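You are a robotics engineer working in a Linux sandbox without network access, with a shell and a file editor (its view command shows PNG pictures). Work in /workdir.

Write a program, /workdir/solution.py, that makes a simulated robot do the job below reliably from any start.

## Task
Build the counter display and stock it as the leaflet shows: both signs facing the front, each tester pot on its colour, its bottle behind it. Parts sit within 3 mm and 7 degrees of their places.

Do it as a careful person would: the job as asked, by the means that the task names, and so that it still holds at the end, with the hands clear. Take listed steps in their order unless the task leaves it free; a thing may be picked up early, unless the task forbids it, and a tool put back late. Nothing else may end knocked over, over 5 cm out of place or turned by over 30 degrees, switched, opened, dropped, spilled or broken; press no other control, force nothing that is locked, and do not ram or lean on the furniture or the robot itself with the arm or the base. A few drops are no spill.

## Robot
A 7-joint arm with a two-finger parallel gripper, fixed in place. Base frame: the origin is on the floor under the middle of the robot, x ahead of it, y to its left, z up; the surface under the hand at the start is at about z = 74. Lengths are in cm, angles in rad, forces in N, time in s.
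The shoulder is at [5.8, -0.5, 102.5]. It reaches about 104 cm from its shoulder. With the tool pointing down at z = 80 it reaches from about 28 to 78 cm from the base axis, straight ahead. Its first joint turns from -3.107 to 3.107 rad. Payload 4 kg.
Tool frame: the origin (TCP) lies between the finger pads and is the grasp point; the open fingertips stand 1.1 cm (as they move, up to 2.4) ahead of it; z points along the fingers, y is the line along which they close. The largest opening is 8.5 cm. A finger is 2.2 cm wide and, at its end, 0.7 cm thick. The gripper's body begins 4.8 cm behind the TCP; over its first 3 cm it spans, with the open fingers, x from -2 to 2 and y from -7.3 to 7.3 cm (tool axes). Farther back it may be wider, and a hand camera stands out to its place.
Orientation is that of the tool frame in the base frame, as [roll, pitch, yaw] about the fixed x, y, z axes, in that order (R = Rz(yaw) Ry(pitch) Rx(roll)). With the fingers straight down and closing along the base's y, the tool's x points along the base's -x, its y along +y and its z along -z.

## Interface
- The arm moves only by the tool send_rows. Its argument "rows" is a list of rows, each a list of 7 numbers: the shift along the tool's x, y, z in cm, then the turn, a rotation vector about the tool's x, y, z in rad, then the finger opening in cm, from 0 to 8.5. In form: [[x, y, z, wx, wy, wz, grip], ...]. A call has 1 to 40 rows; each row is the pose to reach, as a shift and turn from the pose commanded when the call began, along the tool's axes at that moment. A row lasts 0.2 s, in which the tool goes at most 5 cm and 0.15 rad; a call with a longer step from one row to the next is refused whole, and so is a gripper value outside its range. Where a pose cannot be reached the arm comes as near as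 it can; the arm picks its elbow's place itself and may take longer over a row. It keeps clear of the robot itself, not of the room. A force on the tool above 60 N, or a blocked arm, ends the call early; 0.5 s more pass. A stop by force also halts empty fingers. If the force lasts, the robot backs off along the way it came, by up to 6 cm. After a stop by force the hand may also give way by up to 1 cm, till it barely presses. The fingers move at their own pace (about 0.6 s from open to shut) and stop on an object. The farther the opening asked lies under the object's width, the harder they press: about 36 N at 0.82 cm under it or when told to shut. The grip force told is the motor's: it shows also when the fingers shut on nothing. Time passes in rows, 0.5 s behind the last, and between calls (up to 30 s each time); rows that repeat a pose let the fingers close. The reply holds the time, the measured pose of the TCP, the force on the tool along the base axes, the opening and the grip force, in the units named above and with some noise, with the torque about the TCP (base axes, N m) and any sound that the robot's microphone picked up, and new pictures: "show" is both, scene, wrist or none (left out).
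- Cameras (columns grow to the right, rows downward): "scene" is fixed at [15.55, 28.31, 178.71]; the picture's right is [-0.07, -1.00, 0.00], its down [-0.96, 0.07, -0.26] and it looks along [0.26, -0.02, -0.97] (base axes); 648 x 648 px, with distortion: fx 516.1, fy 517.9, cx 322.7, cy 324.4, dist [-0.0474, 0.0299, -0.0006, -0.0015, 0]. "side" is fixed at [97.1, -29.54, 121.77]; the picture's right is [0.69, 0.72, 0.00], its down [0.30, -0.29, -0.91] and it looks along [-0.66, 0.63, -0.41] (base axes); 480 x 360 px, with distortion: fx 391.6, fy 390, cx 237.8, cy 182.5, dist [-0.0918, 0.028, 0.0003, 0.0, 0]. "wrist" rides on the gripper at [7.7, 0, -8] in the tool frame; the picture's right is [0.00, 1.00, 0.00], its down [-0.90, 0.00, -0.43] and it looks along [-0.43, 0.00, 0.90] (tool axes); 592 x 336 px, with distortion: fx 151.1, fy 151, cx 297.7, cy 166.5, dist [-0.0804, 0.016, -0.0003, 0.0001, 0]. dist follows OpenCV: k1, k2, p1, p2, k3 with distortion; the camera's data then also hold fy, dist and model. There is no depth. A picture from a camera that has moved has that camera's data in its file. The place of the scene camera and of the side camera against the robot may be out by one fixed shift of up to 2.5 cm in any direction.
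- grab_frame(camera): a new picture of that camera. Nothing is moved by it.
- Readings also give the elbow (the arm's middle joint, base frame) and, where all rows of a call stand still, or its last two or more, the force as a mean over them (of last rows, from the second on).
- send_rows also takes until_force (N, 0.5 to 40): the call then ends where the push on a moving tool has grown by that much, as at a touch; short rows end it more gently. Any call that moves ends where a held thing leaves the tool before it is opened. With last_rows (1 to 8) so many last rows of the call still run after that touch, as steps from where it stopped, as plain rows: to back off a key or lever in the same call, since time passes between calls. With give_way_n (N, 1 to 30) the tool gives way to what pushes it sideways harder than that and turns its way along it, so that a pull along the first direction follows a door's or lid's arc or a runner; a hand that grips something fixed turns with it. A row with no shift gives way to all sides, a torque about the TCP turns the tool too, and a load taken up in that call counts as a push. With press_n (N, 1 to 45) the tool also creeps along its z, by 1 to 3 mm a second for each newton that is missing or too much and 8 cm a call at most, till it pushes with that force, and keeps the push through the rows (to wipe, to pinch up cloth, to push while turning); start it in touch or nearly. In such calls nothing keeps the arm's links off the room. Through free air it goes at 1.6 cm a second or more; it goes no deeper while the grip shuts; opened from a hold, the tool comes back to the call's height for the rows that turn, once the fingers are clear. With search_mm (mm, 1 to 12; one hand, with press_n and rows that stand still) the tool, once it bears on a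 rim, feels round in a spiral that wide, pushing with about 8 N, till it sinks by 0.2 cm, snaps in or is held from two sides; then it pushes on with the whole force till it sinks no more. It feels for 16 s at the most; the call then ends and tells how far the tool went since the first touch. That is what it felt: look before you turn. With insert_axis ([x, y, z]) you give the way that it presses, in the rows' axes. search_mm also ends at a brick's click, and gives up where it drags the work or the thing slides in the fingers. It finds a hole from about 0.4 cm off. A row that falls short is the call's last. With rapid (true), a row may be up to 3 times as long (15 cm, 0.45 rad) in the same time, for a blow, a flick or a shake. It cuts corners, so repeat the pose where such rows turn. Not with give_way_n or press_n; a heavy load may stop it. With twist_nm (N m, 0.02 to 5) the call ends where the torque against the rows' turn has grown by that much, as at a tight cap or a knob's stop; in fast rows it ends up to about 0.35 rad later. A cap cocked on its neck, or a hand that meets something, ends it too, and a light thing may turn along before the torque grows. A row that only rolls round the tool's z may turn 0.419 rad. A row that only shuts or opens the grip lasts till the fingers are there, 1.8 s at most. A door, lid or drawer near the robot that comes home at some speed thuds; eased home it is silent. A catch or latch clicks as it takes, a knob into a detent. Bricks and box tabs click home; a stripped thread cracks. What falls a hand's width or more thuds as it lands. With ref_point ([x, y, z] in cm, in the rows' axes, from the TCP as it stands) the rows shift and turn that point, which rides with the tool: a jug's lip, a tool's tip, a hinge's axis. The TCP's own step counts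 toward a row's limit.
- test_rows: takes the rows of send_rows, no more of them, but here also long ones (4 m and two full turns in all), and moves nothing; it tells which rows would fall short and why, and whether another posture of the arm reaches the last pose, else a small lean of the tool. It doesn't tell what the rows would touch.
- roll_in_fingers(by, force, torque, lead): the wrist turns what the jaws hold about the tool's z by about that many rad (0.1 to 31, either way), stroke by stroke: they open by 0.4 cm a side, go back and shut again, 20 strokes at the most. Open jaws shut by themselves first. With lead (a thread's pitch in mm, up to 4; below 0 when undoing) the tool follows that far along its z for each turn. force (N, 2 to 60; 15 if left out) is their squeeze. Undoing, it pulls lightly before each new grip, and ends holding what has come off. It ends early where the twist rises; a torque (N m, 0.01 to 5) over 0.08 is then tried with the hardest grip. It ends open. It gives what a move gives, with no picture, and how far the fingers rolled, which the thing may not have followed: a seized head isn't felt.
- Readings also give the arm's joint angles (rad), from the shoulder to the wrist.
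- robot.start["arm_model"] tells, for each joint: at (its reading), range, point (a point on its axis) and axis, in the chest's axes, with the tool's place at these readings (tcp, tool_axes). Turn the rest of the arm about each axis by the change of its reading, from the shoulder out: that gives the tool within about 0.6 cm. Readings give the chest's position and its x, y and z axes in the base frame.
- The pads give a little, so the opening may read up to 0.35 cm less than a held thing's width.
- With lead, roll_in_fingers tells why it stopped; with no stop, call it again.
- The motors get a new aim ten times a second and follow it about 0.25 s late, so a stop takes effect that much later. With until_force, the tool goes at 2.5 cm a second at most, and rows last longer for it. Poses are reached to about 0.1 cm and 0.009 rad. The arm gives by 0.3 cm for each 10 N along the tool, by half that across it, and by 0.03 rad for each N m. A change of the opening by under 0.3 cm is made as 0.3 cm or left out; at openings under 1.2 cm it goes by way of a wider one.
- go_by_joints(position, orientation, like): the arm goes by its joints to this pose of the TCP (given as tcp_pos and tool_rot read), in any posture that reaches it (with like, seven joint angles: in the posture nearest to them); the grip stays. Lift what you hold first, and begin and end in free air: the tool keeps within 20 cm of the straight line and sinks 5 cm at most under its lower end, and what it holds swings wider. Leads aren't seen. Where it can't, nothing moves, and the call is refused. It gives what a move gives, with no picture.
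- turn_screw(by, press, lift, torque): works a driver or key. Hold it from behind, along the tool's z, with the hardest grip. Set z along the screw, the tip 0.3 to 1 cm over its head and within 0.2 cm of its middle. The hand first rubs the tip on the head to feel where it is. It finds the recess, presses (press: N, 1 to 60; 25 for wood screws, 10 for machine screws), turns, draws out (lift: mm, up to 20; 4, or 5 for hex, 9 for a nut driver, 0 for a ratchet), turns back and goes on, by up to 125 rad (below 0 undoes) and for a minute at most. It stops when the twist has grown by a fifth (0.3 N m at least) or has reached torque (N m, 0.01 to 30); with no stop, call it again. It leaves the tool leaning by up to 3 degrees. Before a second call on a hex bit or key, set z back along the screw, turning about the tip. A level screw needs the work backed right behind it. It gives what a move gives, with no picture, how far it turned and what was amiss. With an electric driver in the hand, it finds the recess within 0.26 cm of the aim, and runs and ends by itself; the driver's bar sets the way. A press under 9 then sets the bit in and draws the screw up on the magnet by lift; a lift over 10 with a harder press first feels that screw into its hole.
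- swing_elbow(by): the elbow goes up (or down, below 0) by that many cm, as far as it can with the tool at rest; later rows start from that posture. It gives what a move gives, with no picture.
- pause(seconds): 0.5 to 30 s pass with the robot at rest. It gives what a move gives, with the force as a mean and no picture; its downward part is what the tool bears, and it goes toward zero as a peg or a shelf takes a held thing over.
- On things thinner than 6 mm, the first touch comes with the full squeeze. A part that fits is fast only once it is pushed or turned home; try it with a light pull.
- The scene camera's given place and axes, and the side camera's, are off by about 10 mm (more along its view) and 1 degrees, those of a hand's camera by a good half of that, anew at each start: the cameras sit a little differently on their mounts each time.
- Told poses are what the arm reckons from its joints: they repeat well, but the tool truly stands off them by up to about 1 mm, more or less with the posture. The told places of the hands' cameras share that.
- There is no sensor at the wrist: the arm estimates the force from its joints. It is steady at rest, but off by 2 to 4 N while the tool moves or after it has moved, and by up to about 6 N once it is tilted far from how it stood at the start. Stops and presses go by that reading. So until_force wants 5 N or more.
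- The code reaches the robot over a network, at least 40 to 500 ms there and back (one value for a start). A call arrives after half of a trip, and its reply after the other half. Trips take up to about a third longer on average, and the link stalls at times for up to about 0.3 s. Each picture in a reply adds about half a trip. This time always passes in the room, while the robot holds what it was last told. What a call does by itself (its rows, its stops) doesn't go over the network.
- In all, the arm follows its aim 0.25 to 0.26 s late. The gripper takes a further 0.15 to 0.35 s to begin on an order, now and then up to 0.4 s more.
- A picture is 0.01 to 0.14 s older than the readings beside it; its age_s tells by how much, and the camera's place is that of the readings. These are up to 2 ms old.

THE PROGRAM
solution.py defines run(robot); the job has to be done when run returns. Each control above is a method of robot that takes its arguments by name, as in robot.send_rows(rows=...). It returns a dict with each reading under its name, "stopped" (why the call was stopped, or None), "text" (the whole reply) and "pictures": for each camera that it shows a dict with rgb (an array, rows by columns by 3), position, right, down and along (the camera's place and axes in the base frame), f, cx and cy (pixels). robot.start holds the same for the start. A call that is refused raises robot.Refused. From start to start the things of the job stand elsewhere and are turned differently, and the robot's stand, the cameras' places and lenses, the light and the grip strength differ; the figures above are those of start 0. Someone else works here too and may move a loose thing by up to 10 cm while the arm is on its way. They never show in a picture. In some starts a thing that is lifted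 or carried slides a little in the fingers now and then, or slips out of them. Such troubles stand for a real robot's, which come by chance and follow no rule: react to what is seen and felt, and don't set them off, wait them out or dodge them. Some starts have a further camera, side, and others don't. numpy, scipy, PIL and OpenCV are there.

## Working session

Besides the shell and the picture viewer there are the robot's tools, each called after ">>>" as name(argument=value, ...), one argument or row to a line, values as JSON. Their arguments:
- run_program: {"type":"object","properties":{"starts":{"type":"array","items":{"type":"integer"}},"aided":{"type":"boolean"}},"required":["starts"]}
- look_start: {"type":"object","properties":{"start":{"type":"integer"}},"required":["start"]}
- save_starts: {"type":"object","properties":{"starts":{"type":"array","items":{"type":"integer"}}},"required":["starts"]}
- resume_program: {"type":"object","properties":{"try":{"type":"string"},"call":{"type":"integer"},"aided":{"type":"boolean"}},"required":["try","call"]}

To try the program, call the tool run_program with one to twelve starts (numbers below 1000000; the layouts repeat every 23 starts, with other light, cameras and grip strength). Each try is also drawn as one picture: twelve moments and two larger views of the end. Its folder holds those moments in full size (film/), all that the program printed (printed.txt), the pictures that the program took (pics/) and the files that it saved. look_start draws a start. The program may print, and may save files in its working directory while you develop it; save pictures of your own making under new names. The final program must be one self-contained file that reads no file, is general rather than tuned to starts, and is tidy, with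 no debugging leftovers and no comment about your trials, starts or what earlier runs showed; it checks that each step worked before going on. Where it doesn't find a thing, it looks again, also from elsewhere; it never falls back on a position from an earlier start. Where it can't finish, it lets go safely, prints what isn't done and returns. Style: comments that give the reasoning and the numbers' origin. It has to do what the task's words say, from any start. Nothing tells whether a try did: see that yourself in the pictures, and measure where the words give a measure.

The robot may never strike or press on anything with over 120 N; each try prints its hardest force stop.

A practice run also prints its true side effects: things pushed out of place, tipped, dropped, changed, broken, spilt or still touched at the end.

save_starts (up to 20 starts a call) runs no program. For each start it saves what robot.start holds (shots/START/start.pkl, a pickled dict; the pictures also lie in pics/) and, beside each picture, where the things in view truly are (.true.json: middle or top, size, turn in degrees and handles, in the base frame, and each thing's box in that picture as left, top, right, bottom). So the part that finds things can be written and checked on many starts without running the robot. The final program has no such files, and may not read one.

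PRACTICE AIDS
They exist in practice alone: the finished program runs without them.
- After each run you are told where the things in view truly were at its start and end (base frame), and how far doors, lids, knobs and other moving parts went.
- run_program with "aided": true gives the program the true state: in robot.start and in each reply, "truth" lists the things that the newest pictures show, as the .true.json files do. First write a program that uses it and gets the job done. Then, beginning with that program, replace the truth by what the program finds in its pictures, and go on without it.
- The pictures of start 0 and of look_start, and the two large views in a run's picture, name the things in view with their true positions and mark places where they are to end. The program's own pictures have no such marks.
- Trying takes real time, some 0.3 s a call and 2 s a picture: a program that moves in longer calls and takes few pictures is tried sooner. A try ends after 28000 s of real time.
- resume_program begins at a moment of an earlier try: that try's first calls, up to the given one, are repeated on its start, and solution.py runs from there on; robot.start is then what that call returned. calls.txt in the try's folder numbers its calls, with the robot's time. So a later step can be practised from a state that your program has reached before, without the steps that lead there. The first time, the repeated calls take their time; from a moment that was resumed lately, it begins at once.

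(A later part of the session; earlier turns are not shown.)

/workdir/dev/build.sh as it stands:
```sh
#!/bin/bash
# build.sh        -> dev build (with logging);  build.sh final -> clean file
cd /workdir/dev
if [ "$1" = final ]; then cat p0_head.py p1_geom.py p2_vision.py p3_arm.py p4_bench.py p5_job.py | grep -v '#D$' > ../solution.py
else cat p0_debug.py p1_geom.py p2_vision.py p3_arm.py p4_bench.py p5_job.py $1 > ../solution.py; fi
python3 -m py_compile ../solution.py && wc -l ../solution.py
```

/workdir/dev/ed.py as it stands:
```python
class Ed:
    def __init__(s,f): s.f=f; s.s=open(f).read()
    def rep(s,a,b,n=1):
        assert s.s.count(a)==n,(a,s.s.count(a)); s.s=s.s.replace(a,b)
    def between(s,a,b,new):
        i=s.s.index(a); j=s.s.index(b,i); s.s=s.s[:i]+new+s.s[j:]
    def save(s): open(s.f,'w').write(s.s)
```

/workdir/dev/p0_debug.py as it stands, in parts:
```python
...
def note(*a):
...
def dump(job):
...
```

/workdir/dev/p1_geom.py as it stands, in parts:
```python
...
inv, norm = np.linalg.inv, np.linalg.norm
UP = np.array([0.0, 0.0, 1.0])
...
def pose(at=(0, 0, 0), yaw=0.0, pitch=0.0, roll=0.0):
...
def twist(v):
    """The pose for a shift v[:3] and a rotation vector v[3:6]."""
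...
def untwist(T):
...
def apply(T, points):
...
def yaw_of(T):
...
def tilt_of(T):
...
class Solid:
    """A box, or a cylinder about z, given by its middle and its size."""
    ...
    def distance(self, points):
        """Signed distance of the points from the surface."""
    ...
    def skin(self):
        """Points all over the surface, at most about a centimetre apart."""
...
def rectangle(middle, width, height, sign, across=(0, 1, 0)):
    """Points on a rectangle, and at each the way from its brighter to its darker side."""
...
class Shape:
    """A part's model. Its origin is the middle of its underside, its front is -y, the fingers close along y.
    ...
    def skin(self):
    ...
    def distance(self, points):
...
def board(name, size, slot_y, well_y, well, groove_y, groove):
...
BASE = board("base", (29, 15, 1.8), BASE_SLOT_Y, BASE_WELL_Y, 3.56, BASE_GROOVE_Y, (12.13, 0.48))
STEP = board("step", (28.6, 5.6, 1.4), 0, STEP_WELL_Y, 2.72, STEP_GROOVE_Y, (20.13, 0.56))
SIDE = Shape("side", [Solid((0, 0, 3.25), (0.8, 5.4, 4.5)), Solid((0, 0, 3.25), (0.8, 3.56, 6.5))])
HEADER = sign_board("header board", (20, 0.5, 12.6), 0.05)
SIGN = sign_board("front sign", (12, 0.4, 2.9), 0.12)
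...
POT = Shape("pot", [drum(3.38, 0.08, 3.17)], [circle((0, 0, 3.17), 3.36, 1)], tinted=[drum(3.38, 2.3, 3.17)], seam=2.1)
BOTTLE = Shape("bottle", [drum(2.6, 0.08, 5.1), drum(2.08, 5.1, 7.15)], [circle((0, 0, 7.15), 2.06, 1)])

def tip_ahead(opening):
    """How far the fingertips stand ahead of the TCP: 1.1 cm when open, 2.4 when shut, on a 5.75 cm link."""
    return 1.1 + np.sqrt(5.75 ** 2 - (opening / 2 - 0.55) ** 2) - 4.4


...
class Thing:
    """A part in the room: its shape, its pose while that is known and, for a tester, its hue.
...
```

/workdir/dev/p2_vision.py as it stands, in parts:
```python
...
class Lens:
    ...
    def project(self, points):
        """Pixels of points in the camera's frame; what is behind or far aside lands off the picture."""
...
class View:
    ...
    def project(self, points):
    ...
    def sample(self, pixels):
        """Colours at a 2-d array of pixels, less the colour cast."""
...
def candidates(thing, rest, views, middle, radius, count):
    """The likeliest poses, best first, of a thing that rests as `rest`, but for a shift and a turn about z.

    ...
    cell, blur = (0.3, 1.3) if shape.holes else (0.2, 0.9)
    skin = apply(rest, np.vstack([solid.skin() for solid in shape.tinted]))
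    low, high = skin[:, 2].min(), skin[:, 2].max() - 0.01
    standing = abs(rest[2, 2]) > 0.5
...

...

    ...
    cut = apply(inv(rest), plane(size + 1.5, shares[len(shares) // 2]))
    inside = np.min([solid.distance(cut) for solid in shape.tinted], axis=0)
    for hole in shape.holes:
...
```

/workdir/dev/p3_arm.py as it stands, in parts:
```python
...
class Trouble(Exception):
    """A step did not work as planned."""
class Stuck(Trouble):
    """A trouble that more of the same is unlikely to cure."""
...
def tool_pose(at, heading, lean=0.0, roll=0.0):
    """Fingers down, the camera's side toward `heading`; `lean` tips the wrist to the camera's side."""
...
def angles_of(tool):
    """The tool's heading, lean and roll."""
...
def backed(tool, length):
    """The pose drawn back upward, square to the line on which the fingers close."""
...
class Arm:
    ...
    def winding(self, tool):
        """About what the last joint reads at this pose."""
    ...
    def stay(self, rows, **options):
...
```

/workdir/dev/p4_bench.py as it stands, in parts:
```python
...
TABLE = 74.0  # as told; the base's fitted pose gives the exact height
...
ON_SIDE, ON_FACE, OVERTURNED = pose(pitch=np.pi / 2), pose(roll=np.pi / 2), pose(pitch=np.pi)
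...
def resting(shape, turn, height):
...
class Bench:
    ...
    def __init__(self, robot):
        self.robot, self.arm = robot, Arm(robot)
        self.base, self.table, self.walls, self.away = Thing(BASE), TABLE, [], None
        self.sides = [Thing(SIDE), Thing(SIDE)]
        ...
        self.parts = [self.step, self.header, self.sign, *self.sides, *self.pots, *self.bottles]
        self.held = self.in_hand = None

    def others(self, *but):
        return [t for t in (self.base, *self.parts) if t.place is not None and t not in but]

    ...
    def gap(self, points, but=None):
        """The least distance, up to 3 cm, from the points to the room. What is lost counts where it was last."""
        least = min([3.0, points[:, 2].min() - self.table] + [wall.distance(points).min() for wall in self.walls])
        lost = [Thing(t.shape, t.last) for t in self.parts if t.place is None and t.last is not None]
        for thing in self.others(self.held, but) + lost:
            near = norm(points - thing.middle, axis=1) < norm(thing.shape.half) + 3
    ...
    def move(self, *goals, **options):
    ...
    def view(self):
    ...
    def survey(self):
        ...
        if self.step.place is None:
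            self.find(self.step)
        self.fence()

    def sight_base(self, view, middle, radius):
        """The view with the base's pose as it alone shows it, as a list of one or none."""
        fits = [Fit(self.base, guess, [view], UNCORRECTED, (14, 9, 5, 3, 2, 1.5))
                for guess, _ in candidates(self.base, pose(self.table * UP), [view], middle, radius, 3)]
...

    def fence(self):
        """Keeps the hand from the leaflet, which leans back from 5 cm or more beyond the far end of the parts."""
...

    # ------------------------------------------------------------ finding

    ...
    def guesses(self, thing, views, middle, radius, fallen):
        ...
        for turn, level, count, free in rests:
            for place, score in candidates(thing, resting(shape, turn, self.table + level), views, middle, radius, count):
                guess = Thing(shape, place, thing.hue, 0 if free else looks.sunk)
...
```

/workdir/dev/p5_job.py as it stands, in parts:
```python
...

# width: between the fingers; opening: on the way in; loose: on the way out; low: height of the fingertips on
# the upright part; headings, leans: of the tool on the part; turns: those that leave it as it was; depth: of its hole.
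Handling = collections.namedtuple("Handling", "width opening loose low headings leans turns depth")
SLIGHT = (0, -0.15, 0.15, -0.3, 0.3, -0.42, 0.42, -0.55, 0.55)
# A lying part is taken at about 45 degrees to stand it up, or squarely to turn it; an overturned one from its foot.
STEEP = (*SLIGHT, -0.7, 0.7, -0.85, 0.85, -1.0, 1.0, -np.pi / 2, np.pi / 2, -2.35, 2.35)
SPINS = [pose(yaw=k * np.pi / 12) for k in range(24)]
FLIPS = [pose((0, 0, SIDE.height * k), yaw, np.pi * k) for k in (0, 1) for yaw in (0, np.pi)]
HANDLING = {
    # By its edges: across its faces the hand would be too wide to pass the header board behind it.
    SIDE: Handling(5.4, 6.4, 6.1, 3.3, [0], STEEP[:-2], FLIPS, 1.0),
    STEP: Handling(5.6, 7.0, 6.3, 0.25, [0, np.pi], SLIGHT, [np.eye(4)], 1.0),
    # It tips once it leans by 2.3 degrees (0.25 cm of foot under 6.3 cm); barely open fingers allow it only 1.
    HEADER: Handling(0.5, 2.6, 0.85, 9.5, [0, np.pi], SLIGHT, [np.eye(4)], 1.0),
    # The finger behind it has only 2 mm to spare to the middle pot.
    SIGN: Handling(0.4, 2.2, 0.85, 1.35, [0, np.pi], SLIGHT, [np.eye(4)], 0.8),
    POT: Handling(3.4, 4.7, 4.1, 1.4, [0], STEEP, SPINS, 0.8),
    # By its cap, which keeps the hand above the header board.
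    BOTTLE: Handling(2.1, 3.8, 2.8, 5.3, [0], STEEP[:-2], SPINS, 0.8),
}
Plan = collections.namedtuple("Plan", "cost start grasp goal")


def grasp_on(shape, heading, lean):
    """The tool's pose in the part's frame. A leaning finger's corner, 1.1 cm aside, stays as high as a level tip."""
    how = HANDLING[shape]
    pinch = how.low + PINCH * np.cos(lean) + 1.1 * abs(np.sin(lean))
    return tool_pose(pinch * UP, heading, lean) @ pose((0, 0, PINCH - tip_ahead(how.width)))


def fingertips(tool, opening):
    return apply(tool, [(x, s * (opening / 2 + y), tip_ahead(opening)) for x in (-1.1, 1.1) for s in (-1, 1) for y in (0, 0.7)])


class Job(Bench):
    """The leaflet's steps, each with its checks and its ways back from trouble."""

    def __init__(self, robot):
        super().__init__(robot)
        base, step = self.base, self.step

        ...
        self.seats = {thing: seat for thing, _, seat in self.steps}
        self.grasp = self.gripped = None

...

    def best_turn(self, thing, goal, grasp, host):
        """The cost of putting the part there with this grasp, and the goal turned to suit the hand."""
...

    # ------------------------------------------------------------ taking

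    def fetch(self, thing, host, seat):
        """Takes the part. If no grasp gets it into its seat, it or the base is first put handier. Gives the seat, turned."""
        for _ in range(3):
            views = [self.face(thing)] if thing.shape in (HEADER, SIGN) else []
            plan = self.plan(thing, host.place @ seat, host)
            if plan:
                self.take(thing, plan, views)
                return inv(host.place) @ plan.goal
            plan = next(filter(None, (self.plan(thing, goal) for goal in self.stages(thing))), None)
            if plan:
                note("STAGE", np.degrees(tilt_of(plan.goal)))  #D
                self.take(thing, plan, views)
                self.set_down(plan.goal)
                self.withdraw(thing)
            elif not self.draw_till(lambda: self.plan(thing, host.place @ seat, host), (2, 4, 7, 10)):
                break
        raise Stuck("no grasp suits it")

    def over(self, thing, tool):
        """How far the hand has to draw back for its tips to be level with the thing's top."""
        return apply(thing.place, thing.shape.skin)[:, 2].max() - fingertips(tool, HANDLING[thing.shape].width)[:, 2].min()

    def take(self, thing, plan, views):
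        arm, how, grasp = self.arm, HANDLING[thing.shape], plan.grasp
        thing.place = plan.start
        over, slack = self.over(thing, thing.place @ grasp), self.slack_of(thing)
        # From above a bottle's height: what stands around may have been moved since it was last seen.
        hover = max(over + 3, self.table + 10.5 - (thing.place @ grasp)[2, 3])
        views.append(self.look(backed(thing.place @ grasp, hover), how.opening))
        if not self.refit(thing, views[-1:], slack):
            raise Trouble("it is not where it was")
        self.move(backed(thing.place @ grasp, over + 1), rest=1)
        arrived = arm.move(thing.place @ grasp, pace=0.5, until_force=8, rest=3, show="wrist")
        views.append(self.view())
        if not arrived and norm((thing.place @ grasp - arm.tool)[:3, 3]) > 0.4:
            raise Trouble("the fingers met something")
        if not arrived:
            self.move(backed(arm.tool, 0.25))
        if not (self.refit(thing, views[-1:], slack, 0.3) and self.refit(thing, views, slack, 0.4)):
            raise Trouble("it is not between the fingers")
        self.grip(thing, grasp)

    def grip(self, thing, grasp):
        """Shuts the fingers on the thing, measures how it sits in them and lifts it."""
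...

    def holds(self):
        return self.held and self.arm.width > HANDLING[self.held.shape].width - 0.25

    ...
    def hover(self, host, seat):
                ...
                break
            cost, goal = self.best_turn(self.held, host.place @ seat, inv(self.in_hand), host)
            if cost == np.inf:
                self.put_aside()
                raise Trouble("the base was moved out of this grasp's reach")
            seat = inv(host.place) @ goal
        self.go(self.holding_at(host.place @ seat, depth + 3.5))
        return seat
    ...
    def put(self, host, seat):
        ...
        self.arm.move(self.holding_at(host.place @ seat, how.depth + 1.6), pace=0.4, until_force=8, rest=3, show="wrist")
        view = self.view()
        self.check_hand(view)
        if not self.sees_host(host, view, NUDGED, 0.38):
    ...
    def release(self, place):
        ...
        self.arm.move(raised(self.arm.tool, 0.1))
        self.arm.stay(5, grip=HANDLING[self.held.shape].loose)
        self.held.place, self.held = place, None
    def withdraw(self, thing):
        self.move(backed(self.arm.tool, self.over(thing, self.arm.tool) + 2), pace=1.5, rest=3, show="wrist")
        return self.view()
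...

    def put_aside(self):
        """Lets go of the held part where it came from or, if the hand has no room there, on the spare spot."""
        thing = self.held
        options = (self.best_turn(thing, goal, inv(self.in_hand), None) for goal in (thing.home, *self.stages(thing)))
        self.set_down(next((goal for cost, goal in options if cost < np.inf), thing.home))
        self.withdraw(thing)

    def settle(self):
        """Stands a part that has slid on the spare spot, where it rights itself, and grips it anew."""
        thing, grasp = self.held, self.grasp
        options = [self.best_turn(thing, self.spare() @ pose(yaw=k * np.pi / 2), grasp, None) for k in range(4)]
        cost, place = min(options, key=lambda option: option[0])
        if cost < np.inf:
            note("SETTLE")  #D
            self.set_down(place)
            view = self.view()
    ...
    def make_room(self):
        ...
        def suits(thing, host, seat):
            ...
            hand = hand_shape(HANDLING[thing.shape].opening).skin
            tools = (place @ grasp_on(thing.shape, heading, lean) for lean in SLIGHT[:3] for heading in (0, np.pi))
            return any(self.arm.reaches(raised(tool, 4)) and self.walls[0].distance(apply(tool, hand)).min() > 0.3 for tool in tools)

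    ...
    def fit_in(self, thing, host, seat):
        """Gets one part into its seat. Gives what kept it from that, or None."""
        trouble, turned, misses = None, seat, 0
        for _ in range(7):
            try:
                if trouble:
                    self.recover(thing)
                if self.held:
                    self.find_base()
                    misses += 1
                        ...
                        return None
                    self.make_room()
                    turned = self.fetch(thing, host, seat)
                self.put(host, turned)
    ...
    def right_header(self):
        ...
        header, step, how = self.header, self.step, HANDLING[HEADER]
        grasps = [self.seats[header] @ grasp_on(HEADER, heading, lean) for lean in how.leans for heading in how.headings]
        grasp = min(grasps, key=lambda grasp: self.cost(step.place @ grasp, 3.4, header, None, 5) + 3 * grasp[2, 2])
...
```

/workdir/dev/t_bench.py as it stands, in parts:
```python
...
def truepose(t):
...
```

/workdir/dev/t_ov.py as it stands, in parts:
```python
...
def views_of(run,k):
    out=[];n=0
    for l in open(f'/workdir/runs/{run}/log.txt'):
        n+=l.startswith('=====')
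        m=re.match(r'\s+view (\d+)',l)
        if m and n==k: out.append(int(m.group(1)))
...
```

```bash
cd /workdir/dev; export OMP_NUM_THREADS=1; cat > t_tr.py <<'E'
# t_tr.py run:pattern:nth:back ... -> the view just before the nth log line matching pattern
from t_run import *
import re
ims=[]
for a in sys.argv[1:]:
    run,pat,n,back=a.split(':'); v=None; k=0
    for l in open(f'/workdir/runs/{run}/log.txt'):
        m=re.match(r'\s+view (\d+)',l)
        if m: v=int(m.group(1))
        if re.search(pat,l):
            k+=1
            if k==int(n): break
    D=pickle.load(open(f'/workdir/runs/{run}/dump.pkl','rb'))
    for b in map(int,back.split(',')):
        im=D['views'][v-b]['rgb'][...,::-1].copy(); im=cv2.resize(im[:,60:532],None,fx=1.1,fy=1.1,interpolation=cv2.INTER_CUBIC); cv2.putText(im,f'{run} v{v-b}',(5,20),0,.6,(0,0,255),2); ims.append(im)
tile(ims,3)
E
python3 t_tr.py "017_start23:met something:1:0,1,3" "017_start27:met something:1:0,1,3" "017_start25:no grasp:1:0,2" "017_start27:nowhere:1:5"
```

```text
(no output)
```

View /tmp/a.png

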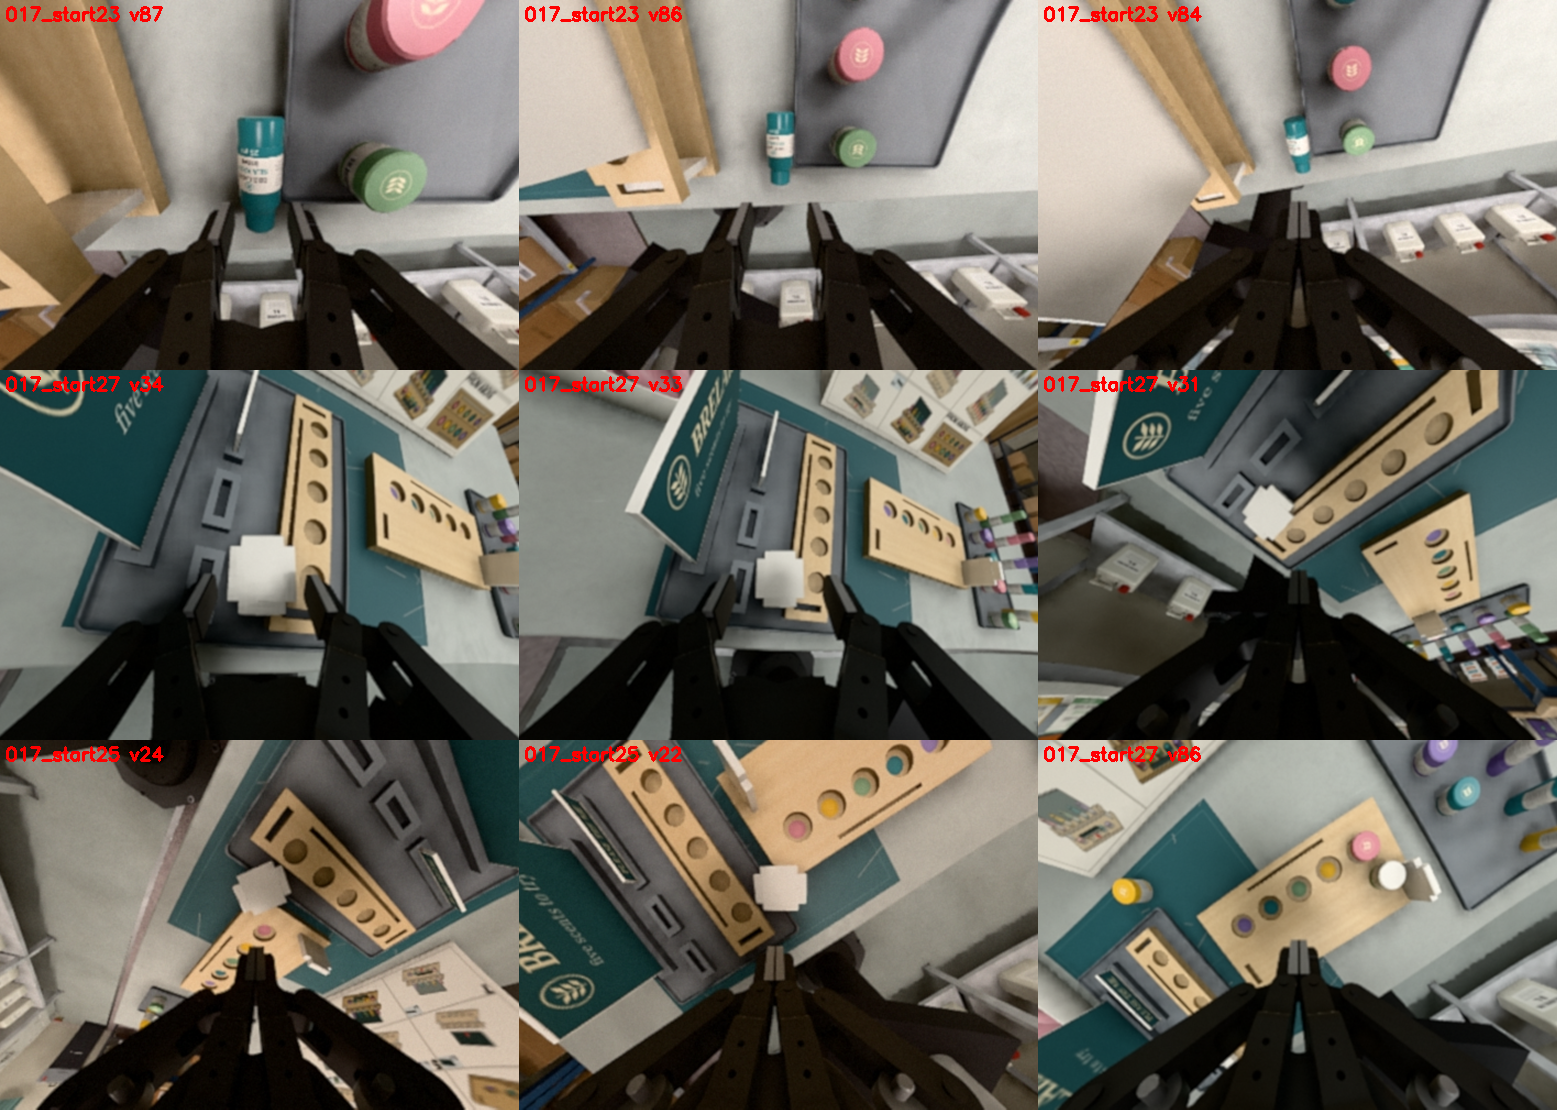

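```bash
cd /workdir/dev; export OMP_NUM_THREADS=1; cat > t_x.py <<'E'
from t_ov import *
ims=[]
for run in ('016_start22','016_start14'):
    V,D=load_run(run); st=[t for t in V[1].truth+V[2].truth+V[3].truth+V[4].truth if 'step' in t['name']][0]; P=truepose(st)
    vi=views_of(run,15)[1]; v=V[vi]
    xs=np.arange(-20,20,.05); ys=np.arange(22,-8,-.05); G=np.stack([*np.meshgrid(xs,ys),np.zeros((len(ys),len(xs)))],-1)
    for vi in (views_of(run,15)[0],vi)[1:]:
        v=V[vi]; im=np.clip(v.sample(v.project(apply(P,G)))*1.4,0,255).astype(np.uint8)[...,::-1].copy()
        for y in range(-6,22,2): cv2.line(im,(0,int((22-y)*20)),(25,int((22-y)*20)),(0,0,255)); cv2.putText(im,str(y),(28,int((22-y)*20)+4),0,.4,(0,0,255))
        for x in range(-18,20,2): cv2.putText(im,'|%d'%x,(int((x+20)*20)-2,590),0,.4,(0,0,255))
        cv2.rectangle(im,(int(5.7*20),int((22-2.8)*20)),(int(34.3*20),int(24.8*20)),(0,255,0))
        ims.append(im)
    for n in('side','header','sign'): print(n,[apply(inv(P),t['centre']).round(1) for t in truth_of(V[:6]) if n in t['name']])
tc.tile(ims,2)
E
python3 t_x.py
```

```text
side [array([-4.1,  8.5,  3.4]), array([-11.6,   8.5,   3.4])]
header [array([-0.1, 13.8,  6.5])]
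sign [array([7.5, 8.5, 1.6])]
side [array([-4. ,  8.5,  3.4]), array([-11.5,   8.5,   3.4])]
header [array([ 0. , 13.7,  6.5])]
sign [array([7.5, 8.5, 1.6])]
```

View /tmp/a.png

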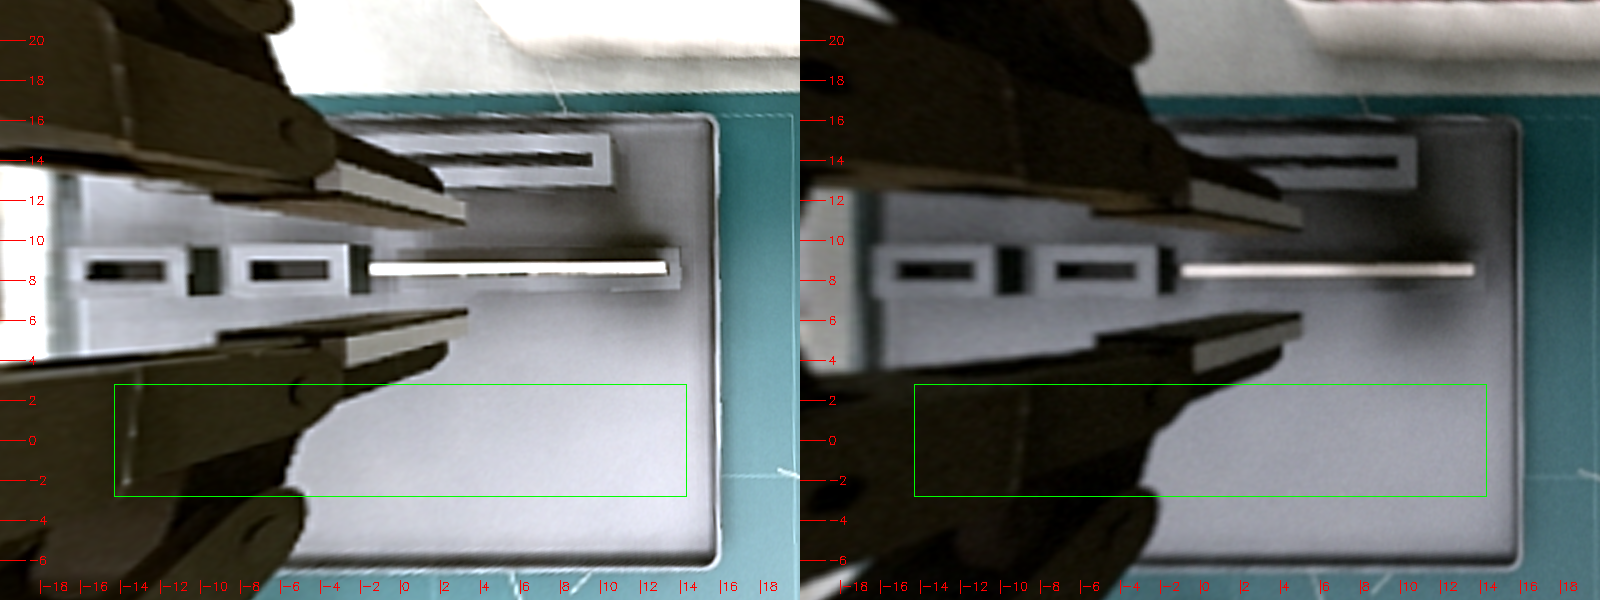

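```bash
cd /workdir/dev; cp p5_job.py old_p5.txt; cp p4_bench.py old_p4.txt; python3 - <<'E'
from ed import Ed
e=Ed('p5_job.py')
e.between("# width: between the fingers","class Job(Bench)",'''# width: between the fingers; opening: on the way in; loose: on the way out; low: height of the fingertips on
# the upright part; headings: of the tool on the part; turns: those that leave it as it was; depth: of its hole.
Handling = collections.namedtuple("Handling", "width opening loose low headings turns depth")
LEANS = (0, -0.15, 0.15, -0.3, 0.3, -0.42, 0.42, -0.55, 0.55)
SPINS = [pose(yaw=k * np.pi / 12) for k in range(24)]
FLIPS = [pose((0, 0, SIDE.height * k), yaw, np.pi * k) for k in (0, 1) for yaw in (0, np.pi)]
HANDLING = {
    # By its edges: across its faces the hand would be too wide to pass the header board behind it.
    SIDE: Handling(5.4, 6.4, 6.1, 3.3, [0], FLIPS, 1.0),
    STEP: Handling(5.6, 7.0, 6.3, 0.25, [0, np.pi], [np.eye(4)], 1.0),
    # It tips once it leans by 2.3 degrees (0.25 cm of foot under 6.3 cm); barely open fingers allow it only 1.
    HEADER: Handling(0.5, 2.6, 0.85, 9.5, [0, np.pi], [np.eye(4)], 1.0),
    # The finger behind it has only 2 mm to spare to the middle pot.
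    SIGN: Handling(0.4, 2.2, 0.85, 1.35, [0, np.pi], [np.eye(4)], 0.8),
    POT: Handling(3.4, 4.7, 4.1, 1.4, [0], SPINS, 0.8),
    # By its cap, which keeps the hand above the header board.
    BOTTLE: Handling(2.1, 3.8, 2.8, 5.3, [0], SPINS, 0.8),
}
# Ways to catch a fallen part: a frame on its axis whose y is the line of closing, and its width along that.
# End to end is for a part that has rolled up against something.
CATCHES = {
    SIDE: [(pose(3.25 * UP), 5.4), (pose(3.25 * UP) @ ON_FACE, 6.5)],
    POT: [(pose(1.8 * UP), 3.4), (pose(1.6 * UP) @ ON_FACE, 3.2)],
    BOTTLE: [(pose(3.4 * UP), 2.6), (pose(6.2 * UP), 2.1), (pose(3.6 * UP) @ ON_FACE, 7.2)],
}
# Caught at 45 degrees and set down at 45 degrees the other way, a lying part stands.
SLANTS = (0, -0.3, 0.3, -0.55, 0.55, -0.8, 0.8)

# start: the part's pose; grasp: the tool's pose in the part's frame; bite: how far the tips pass the pinch.
Plan = collections.namedtuple("Plan", "cost how start grasp bite goal", defaults=(None,) * 5)


def cheapest(plans):
    return min(plans, key=lambda plan: plan.cost, default=Plan(np.inf))


def pinching(width):
    """The tool's pose relative to the point that its pads hold."""
    return pose((0, 0, PINCH - tip_ahead(width)))


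def grasp_on(shape, heading, lean):
    """The tool's pose in the part's frame. A leaning finger's corner, 1.1 cm aside, stays as high as a level tip."""
    how = HANDLING[shape]
    return tool_pose((how.low + PINCH * np.cos(lean) + 1.1 * abs(np.sin(lean))) * UP, heading, lean) @ pinching(how.width)


def fingertips(tool, opening):
    return apply(tool, [(x, s * (opening / 2 + y), tip_ahead(opening)) for x in (-1.1, 1.1) for s in (-1, 1) for y in (0, 0.7)])


''')
e.rep("self.grasp = self.gripped = None","self.taken = self.gripped = None")
e.between("    def best_turn(","    # ------------------------------------------------------------ taking",'''    def approach(self, thing, how, start, tool):
        """A plan for taking the part at this pose of the tool, drawn back till the tips clear what lies under them."""
        floor = apply(start, thing.shape.skin)[:, 2].min()
        bite = PINCH * -tool[2, 2] + 1.1 * abs(tool[2, 0])
        while tool[2, 2] < -0.5 and abs(tool[2, 1]) < 0.45 and bite > 0.1:
            tips = np.vstack([fingertips(tool, opening) for opening in (how.width, how.opening)])
            if tips[:, 2].min() > floor + 0.1 - 3 * abs(tool[2, 1]) and self.gap(tips, thing) > 0.1:
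                cost = self.cost(tool, how.opening, thing, thing, self.over(thing, tool, how.width) + 1)
                return Plan(cost, how, start, inv(start) @ tool, bite)
            tool, bite = backed(tool, 0.05), bite - 0.05
        return Plan(np.inf)

    def aim(self, plan, thing, goals, host=None):
        """The plan with the goal that suits its grasp best. Each goal comes with a cost of its own."""
        best = Plan(np.inf)
        for extra, goal in goals:
            if plan.cost + extra < best.cost:
                cost = plan.cost + extra + self.cost(goal @ plan.grasp, plan.how.loose, thing, host, 4)
                best = cheapest([best, plan._replace(cost=cost, goal=goal)])
        return best

    def turned(self, thing, goal):
        return [(0, goal @ turn) for turn in HANDLING[thing.shape].turns]

    def plan(self, thing, goal, host):
        """The best way to carry a part that stands about upright into its seat, or None."""
        how, best = HANDLING[thing.shape], Plan(np.inf)
        starts = [thing.place @ turn for turn in how.turns if tilt_of(thing.place @ turn) < 0.6]
        for lean, heading in itertools.product(LEANS, how.headings):
            if abs(lean) + 0.4 < best.cost:
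                take = cheapest(self.approach(thing, how, start, start @ grasp_on(thing.shape, heading, lean)) for start in starts)
                if take.cost + abs(lean) < best.cost:
                    best = cheapest([best, self.aim(take._replace(cost=take.cost + abs(lean)), thing, self.turned(thing, goal), host)])
        if best.cost < np.inf:  #D
            note("plan", thing.shape.name, best.cost, "lean", angles_of(best.grasp)[1], "wind", self.arm.winding(best.start @ best.grasp), self.arm.winding(best.goal @ best.grasp))  #D
        return best if best.cost < np.inf else None

    def spare(self):
        """A pose on a flat, free spot: where the step lay in its tray or, till that is taken, on the base."""
        return self.base.place @ pose((0, 3.3, BASE.height)) if self.step.home is None else self.strip

    def stages(self, thing):
        """Goals on the spare spot: upright or, at the cost of one more move, lying so that it can be stood up."""
        shape, spots = thing.shape, [self.spare() @ spin for spin in SPINS[::2]]
        goals = [(0, spot) for spot in spots]
        for spot, turn in itertools.product(spots, (ON_SIDE, inv(ON_SIDE))):
            goal = spot @ resting(shape, turn, 0)
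            tools = [backed(goal @ grasp_on(shape, heading, lean), 1) for heading in (0, np.pi) for lean in SLANTS[-2:]]
            goals.append((3 + min(self.cost(tool, HANDLING[shape].opening, thing, None, 3) for tool in tools), goal))
        return goals

    def plan_rescue(self, thing):
        """The best way to carry a fallen or hemmed-in part to the spare spot, or None."""
        place, takes = thing.place, []
        if not thing.shape.is_round:
            starts = [place @ turn for turn in FLIPS[::2]]
        elif abs(place[2, 2]) > 0.95:
            starts = [place @ turn for turn in SPINS[:12:2]]
        else:  # spun so that its y is level
            starts = [place @ pose(yaw=np.arctan2(place[2, 1], place[2, 0]))]
        for start, (frame, width), side, lean in itertools.product(starts, CATCHES[thing.shape], (1, -1), SLANTS):
            how = HANDLING[thing.shape]._replace(width=width, opening=width + 1.2, loose=width + 0.7)
            x, y, z = side * (start @ frame)[:3, 1]
            tool = tool_pose((start @ frame)[:3, 3], np.arctan2(x, -y), 0, -np.arcsin(np.clip(z, -1, 1)))
            take = self.approach(thing, how, start, tool @ pose(pitch=lean) @ pinching(width))
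            if take.cost < np.inf:
                takes.append(take._replace(cost=take.cost + abs(lean) + 2 * max(0.6 - take.bite, 0)))
        best, goals = Plan(np.inf), self.stages(thing)
        for take in sorted(takes, key=lambda plan: plan.cost):
            best = cheapest([best, self.aim(take, thing, [goal for goal in goals if take.cost + goal[0] + 0.3 < best.cost])])
        if best.cost < np.inf:  #D
            note("STAGE", thing.shape.name, best.cost, "takes", len(takes), "w", best.how.width, "bite", best.bite, "lean", angles_of(best.start @ best.grasp)[1:], angles_of(best.goal @ best.grasp)[1], "tilt", np.degrees(tilt_of(best.start)), np.degrees(tilt_of(best.goal)))  #D
        return best if best.cost < np.inf else None

''')
e.between("    def fetch(","    def holds(",'''    def fetch(self, thing, host, seat):
        """Takes the part. If no grasp gets it into its seat, it or the base is first put handier. Gives the seat, turned."""
        staged = False
        for _ in range(5):
            views = [self.face(thing)] if thing.shape in (HEADER, SIGN) else []
            self.fence(thing)
            plan = self.plan(thing, host.place @ seat, host)
            if plan:
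                self.take(thing, plan, views)
                return inv(host.place) @ plan.goal
            plan = thing.shape in CATCHES and not staged and self.plan_rescue(thing)
            if plan:
                self.take(thing, plan, views)
                self.set_down(plan.goal)
                self.withdraw(thing)
                staged = tilt_of(plan.goal) < 0.1
            elif not self.draw_till(lambda: self.plan(thing, host.place @ seat, host), (2, 4, 7, 10)):
                break
        self.bumps = []
        raise Stuck("no grasp suits it")

    def over(self, thing, tool, width):
        """How far the hand has to draw back for its tips to be level with the thing's top."""
        return apply(thing.place, thing.shape.skin)[:, 2].max() - fingertips(tool, width)[:, 2].min()

    def take(self, thing, plan, views):
        arm, how, grasp = self.arm, plan.how, plan.grasp
        thing.place = plan.start
        over, slack = self.over(thing, thing.place @ grasp, how.width), self.slack_of(thing)
        # From above a bottle's height: what stands around may have been moved since it was last seen.
        hover = max(over + 3, self.table + 10.5 - (thing.place @ grasp)[2, 3])
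        views.append(self.look(backed(thing.place @ grasp, hover), how.opening))
        if not self.refit(thing, views[-1:], slack):
            raise Trouble("it is not where it was")
        tool = thing.place @ grasp
        self.move(backed(tool, over + 1), rest=1)
        # Where there is little to hold, the tips feel for the floor: that is surer than its height as seen.
        if not arm.move(backed(tool, -0.8 * (plan.bite < 0.6)), pace=0.5, until_force=8, rest=3, show="wrist"):
            bump = Solid((0, 0, tip_ahead(how.opening) + 0.5), (2.2, 0.7, 1))
            self.bumps += [Thing(Shape("bump", [bump]), arm.tool @ pose((0, s * (how.opening / 2 + 0.35), 0))) for s in (-1, 1)]
            # The tips come forward as they shut.
            self.move(backed(arm.tool, tip_ahead(how.width) - tip_ahead(how.opening) + 0.1), rest=3, show="wrist")
        views.append(self.view())
        short = (arm.tool - tool)[2, 3]
        note("bite", plan.bite, plan.bite - short)  #D
        if plan.bite - short < 0.05:
            raise Trouble("the fingers met something")
        if not (self.refit(thing, views[-1:], slack, 0.3) and self.refit(thing, views, slack, 0.4)):
            raise Trouble("it is not between the fingers")
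        self.grip(thing, plan._replace(grasp=inv(thing.place) @ backed(thing.place @ grasp, short)))

    def grip(self, thing, plan):
        """Shuts the fingers on the thing, measures how it sits in them and lifts it."""
        arm, how, grasp = self.arm, plan.how, plan.grasp
        aside = apply(inv(arm.tool), (thing.place @ grasp)[:3, 3])[0]
        if abs(aside) > 0.3:
            arm.move(pose(aside * arm.tool[:3, 0] * [1, 1, 0]) @ arm.tool, pace=0.3, until_force=8)
        arm.stay(6, grip=how.width - 1)
        note("closed", arm.width, arm.reply["finger_force"])  #D
        if abs(arm.width - how.width) > 0.3:
            raise Trouble("the fingers missed it")
        # The pads centre and square it; only where it sits along them is left to measure.
        self.gripped = self.in_hand = twist(untwist(inv(arm.tool) @ thing.place @ grasp) * [1, 0, 1, 0, 1, 0]) @ inv(grasp)
        if thing.home is None:
            thing.home = arm.tool @ self.in_hand
        self.held, self.taken, self.bumps = thing, plan._replace(cost=0), []
        self.move(backed(arm.tool, 2.5), pace=0.7, rest=0)
        thing.sunk, thing.host = 0, None

''')
e.rep("self.arm.width > HANDLING[self.held.shape].width - 0.25","self.arm.width > self.taken.how.width - 0.25")
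e.rep('''            cost, goal = self.best_turn(self.held, host.place @ seat, inv(self.in_hand), host)
            if cost == np.inf:
                self.put_aside()
                raise Trouble("the base was moved out of this grasp's reach")
            seat = inv(host.place) @ goal
''','''            plan = self.aim(self.taken, self.held, self.turned(self.held, host.place @ seat), host)
            if plan.cost == np.inf:
                self.put_aside()
                raise Trouble("the base was moved out of this grasp's reach")
            seat = inv(host.place) @ plan.goal
''')
e.rep("grip=HANDLING[self.held.shape].loose)","grip=self.taken.how.loose)")
e.rep("self.over(thing, self.arm.tool) + 2)","self.over(thing, self.arm.tool, self.arm.width) + 2)")
e.between("    def put_aside(","            view = self.view()\n            fits",'''    def put_aside(self):
        """Lets go of the held part on the spare spot or, if it would not stand there, where it came from."""
        thing = self.held
        plan = self.aim(self.taken, thing, self.stages(thing) if thing.shape in CATCHES else [])
        self.set_down(thing.home if plan.goal is None else plan.goal)
        self.withdraw(thing)

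    def settle(self):
        """Stands a part that has slid on the spare spot, where it rights itself, and grips it anew."""
        thing, grasp = self.held, self.taken.grasp
        place = self.aim(self.taken, thing, [(0, self.spare() @ spin) for spin in SPINS[::12 if thing is self.step else 6]]).goal
        if place is not None:
            note("SETTLE")  #D
            self.set_down(place)
''')
e.rep("            self.grip(thing, grasp)\n\n    # ---","            self.grip(thing, self.taken)\n\n    # ---")
e.rep("for lean in SLIGHT[:3]","for lean in LEANS[:3]")
e.rep("for lean in how.leans for heading in how.headings]","for lean in LEANS for heading in how.headings]")
e.rep('''        trouble, turned, misses = None, seat, 0
        for _ in range(7):
            try:
                if trouble:
                    self.recover(thing)
                if self.held:
''','''        trouble, turned, misses, self.bumps = None, None, 0, []
        for _ in range(10):
            try:
                if trouble:
                    self.recover(thing)
                if self.held and turned is None:  # it was on its way to the spare spot
                    self.put_aside()
                if self.held:
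''')
e.rep('''                    self.make_room()
                    turned = self.fetch''','''                    turned = None
                    self.make_room()
                    turned = self.fetch''')
e.rep("self.walls[0].distance","self.leaflet.distance")
e.save()

e=Ed('p4_bench.py')
e.rep("self.base, self.table, self.walls, self.away = Thing(BASE), TABLE, [], None","self.base, self.table = Thing(BASE), TABLE")
e.rep("        self.held = self.in_hand = None\n","""        self.held = self.in_hand = None
        self.strip = self.away = self.far = self.leaflet = None  # the step's place in its tray, and what fence() needs
        self.bumps = []  # where the fingertips have met something that has no model, such as a tray's rim
""")
e.rep('''        least = min([3.0, points[:, 2].min() - self.table] + [wall.distance(points).min() for wall in self.walls])
''','''        least = min(3.0, points[:, 2].min() - self.table, self.leaflet.distance(points).min() if self.leaflet else 3.0)
''')
e.rep("self.others(self.held, but) + lost:","self.others(self.held, but) + lost + self.bumps:")
e.rep('''            self.find(self.step)
        self.fence()
''','''            self.find(self.step)
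        self.strip = pose(self.step.place[:3, 3], yaw_of(self.step.place))
        self.away = self.strip[:3, 0] * np.sign(self.strip[:3, 0] @ (self.base.middle - self.arm.shoulder))
        self.far = max(self.far_end(self.base), self.far_end(self.step)) + 4
        self.fence(self.step)
''')
e.between("    def fence(self):","    # ------------------------------------------------------------ finding",'''    def far_end(self, thing):
        return (apply(thing.place, thing.shape.skin) @ self.away).max()

    def fence(self, thing):
        """Keeps the hand from the leaflet, which leans back from 5 cm or more beyond the far end of the kit.

        A thing that has rolled farther than that shows that there is room up to where it lies.
        """
        foot = self.base.place[:3, 3] + self.away * (max(self.far, self.far_end(thing) + 1) - self.base.middle @ self.away)
        self.leaflet = Thing(LEAFLET, pose(foot, np.arctan2(*self.away[1::-1]), 0.2))

''')
e.rep('''            for place, score in candidates(thing, resting(''','''            # Of an overturned pot only the white underside shows from above.
            sought = Thing(shape) if turn is OVERTURNED else thing
            for place, score in candidates(sought, resting(''')
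e.save()
e=Ed('p2_vision.py')
e.rep("    skin = apply(rest, np.vstack([solid.skin() for solid in shape.tinted]))\n    low,","    solids = shape.solids if thing.hue is None else shape.tinted\n    skin = apply(rest, np.vstack([solid.skin() for solid in solids]))\n    low,")
e.rep("for solid in shape.tinted], axis=0)","for solid in solids], axis=0)")
e.save()
e=Ed('p1_geom.py')
e.rep("\n\n\ndef tip_ahead","\nLEAFLET = Shape(\"leaflet\", [Solid((10, 0, 16), (20, 50, 32))])  # with room to spare all round\n\n\ndef tip_ahead")
e.save()
E
grep -n "best_turn\|off_floor\|self.grasp\|walls\|STEEP\|SLIGHT" p*.py; ./build.sh x_drop.py
```

```text
1675 ../solution.py
```

```bash
cd /workdir/dev; ls; wc -l p*.py x_drop.py; cat build.sh; cat x_drop.py
```

```text
ba0.pkl
ba0.py
ba1.py
build.sh
cal.pkl
ed.py
explore0.pkl
lg.sh
lib0.py
old_p1.txt
old_p2.txt
old_p4.txt
old_p5.txt
p0_debug.py
p1_geom.py
p2_vision.py
p3_arm.py
p4_bench.py
p5_job.py
seg.sh
sol_013.py
t_bench.py
t_cal.py
t_common.py
t_det.py
t_ex0.py
t_geo.py
t_go.py
t_h2.py
t_hand.py
t_hd.py
t_moved.py
t_ov.py
t_plan.py
t_plan2.py
t_plan3.py
t_run.py
t_side.py
t_slide.py
t_spot.py
t_surv.py
t_tr.py
t_x.py
v0.py
x_drop.py
x_limit.py
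   43 p0_debug.py
  271 p1_geom.py
  238 p2_vision.py
  145 p3_arm.py
  374 p4_bench.py
  581 p5_job.py
   23 x_drop.py
 1675 total
#!/bin/bash
# build.sh        -> dev build (with logging);  build.sh final -> clean file
cd /workdir/dev
if [ "$1" = final ]; then cat p0_head.py p1_geom.py p2_vision.py p3_arm.py p4_bench.py p5_job.py | grep -v '#D$' > ../solution.py
else cat p0_debug.py p1_geom.py p2_vision.py p3_arm.py p4_bench.py p5_job.py $1 > ../solution.py; fi
python3 -m py_compile ../solution.py && wc -l ../solution.py

# ---- practice hook: open the fingers in mid carry
_follow, _grip, _init = Arm.follow, Job.grip, Job.__init__
def _init2(self, robot):
    _init(self, robot); self.arm.job = self
    self.rng = np.random.default_rng(int(abs(robot.start["pictures"]["scene"]["position"][0]) * 1000))
    pick = lambda ts, n: [ts[i] for i in self.rng.choice(len(ts), n, replace=False)]
    self.todrop = pick(self.sides, 1) + pick(self.bottles, 2) + pick(self.pots, 2) + pick([self.step], int(self.rng.random() < 0.4))
def _follow2(self, poses, grip=None, show="none", **options):
    job = self.job
    if job.held in job.todrop and len(poses) > 12 and not options:
        job.todrop.remove(job.held); k = int(job.rng.integers(0, min(len(poses) - 6, 33))); shut = self.grip
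        rows = [[*untwist(inv(self.tool) @ p).tolist(), shut if i < k else min(self.width + 1.5, 8.5)] for i, p in enumerate(poses[:k + 4])]
        try:
            self.read(self.robot.send_rows(rows=rows))
        except self.robot.Refused:
            return _follow(self, poses, grip, show, **options)
        note("FORCED DROP", job.held.shape.name, k, len(poses), self.tool[:3, 3])
        _follow(self, [self.tool] * 5, shut)
        self.reply["stopped"] = "forced drop"
        return False
    return _follow(self, poses, grip, show, **options)
Arm.follow, Job.__init__ = _follow2, _init2
```

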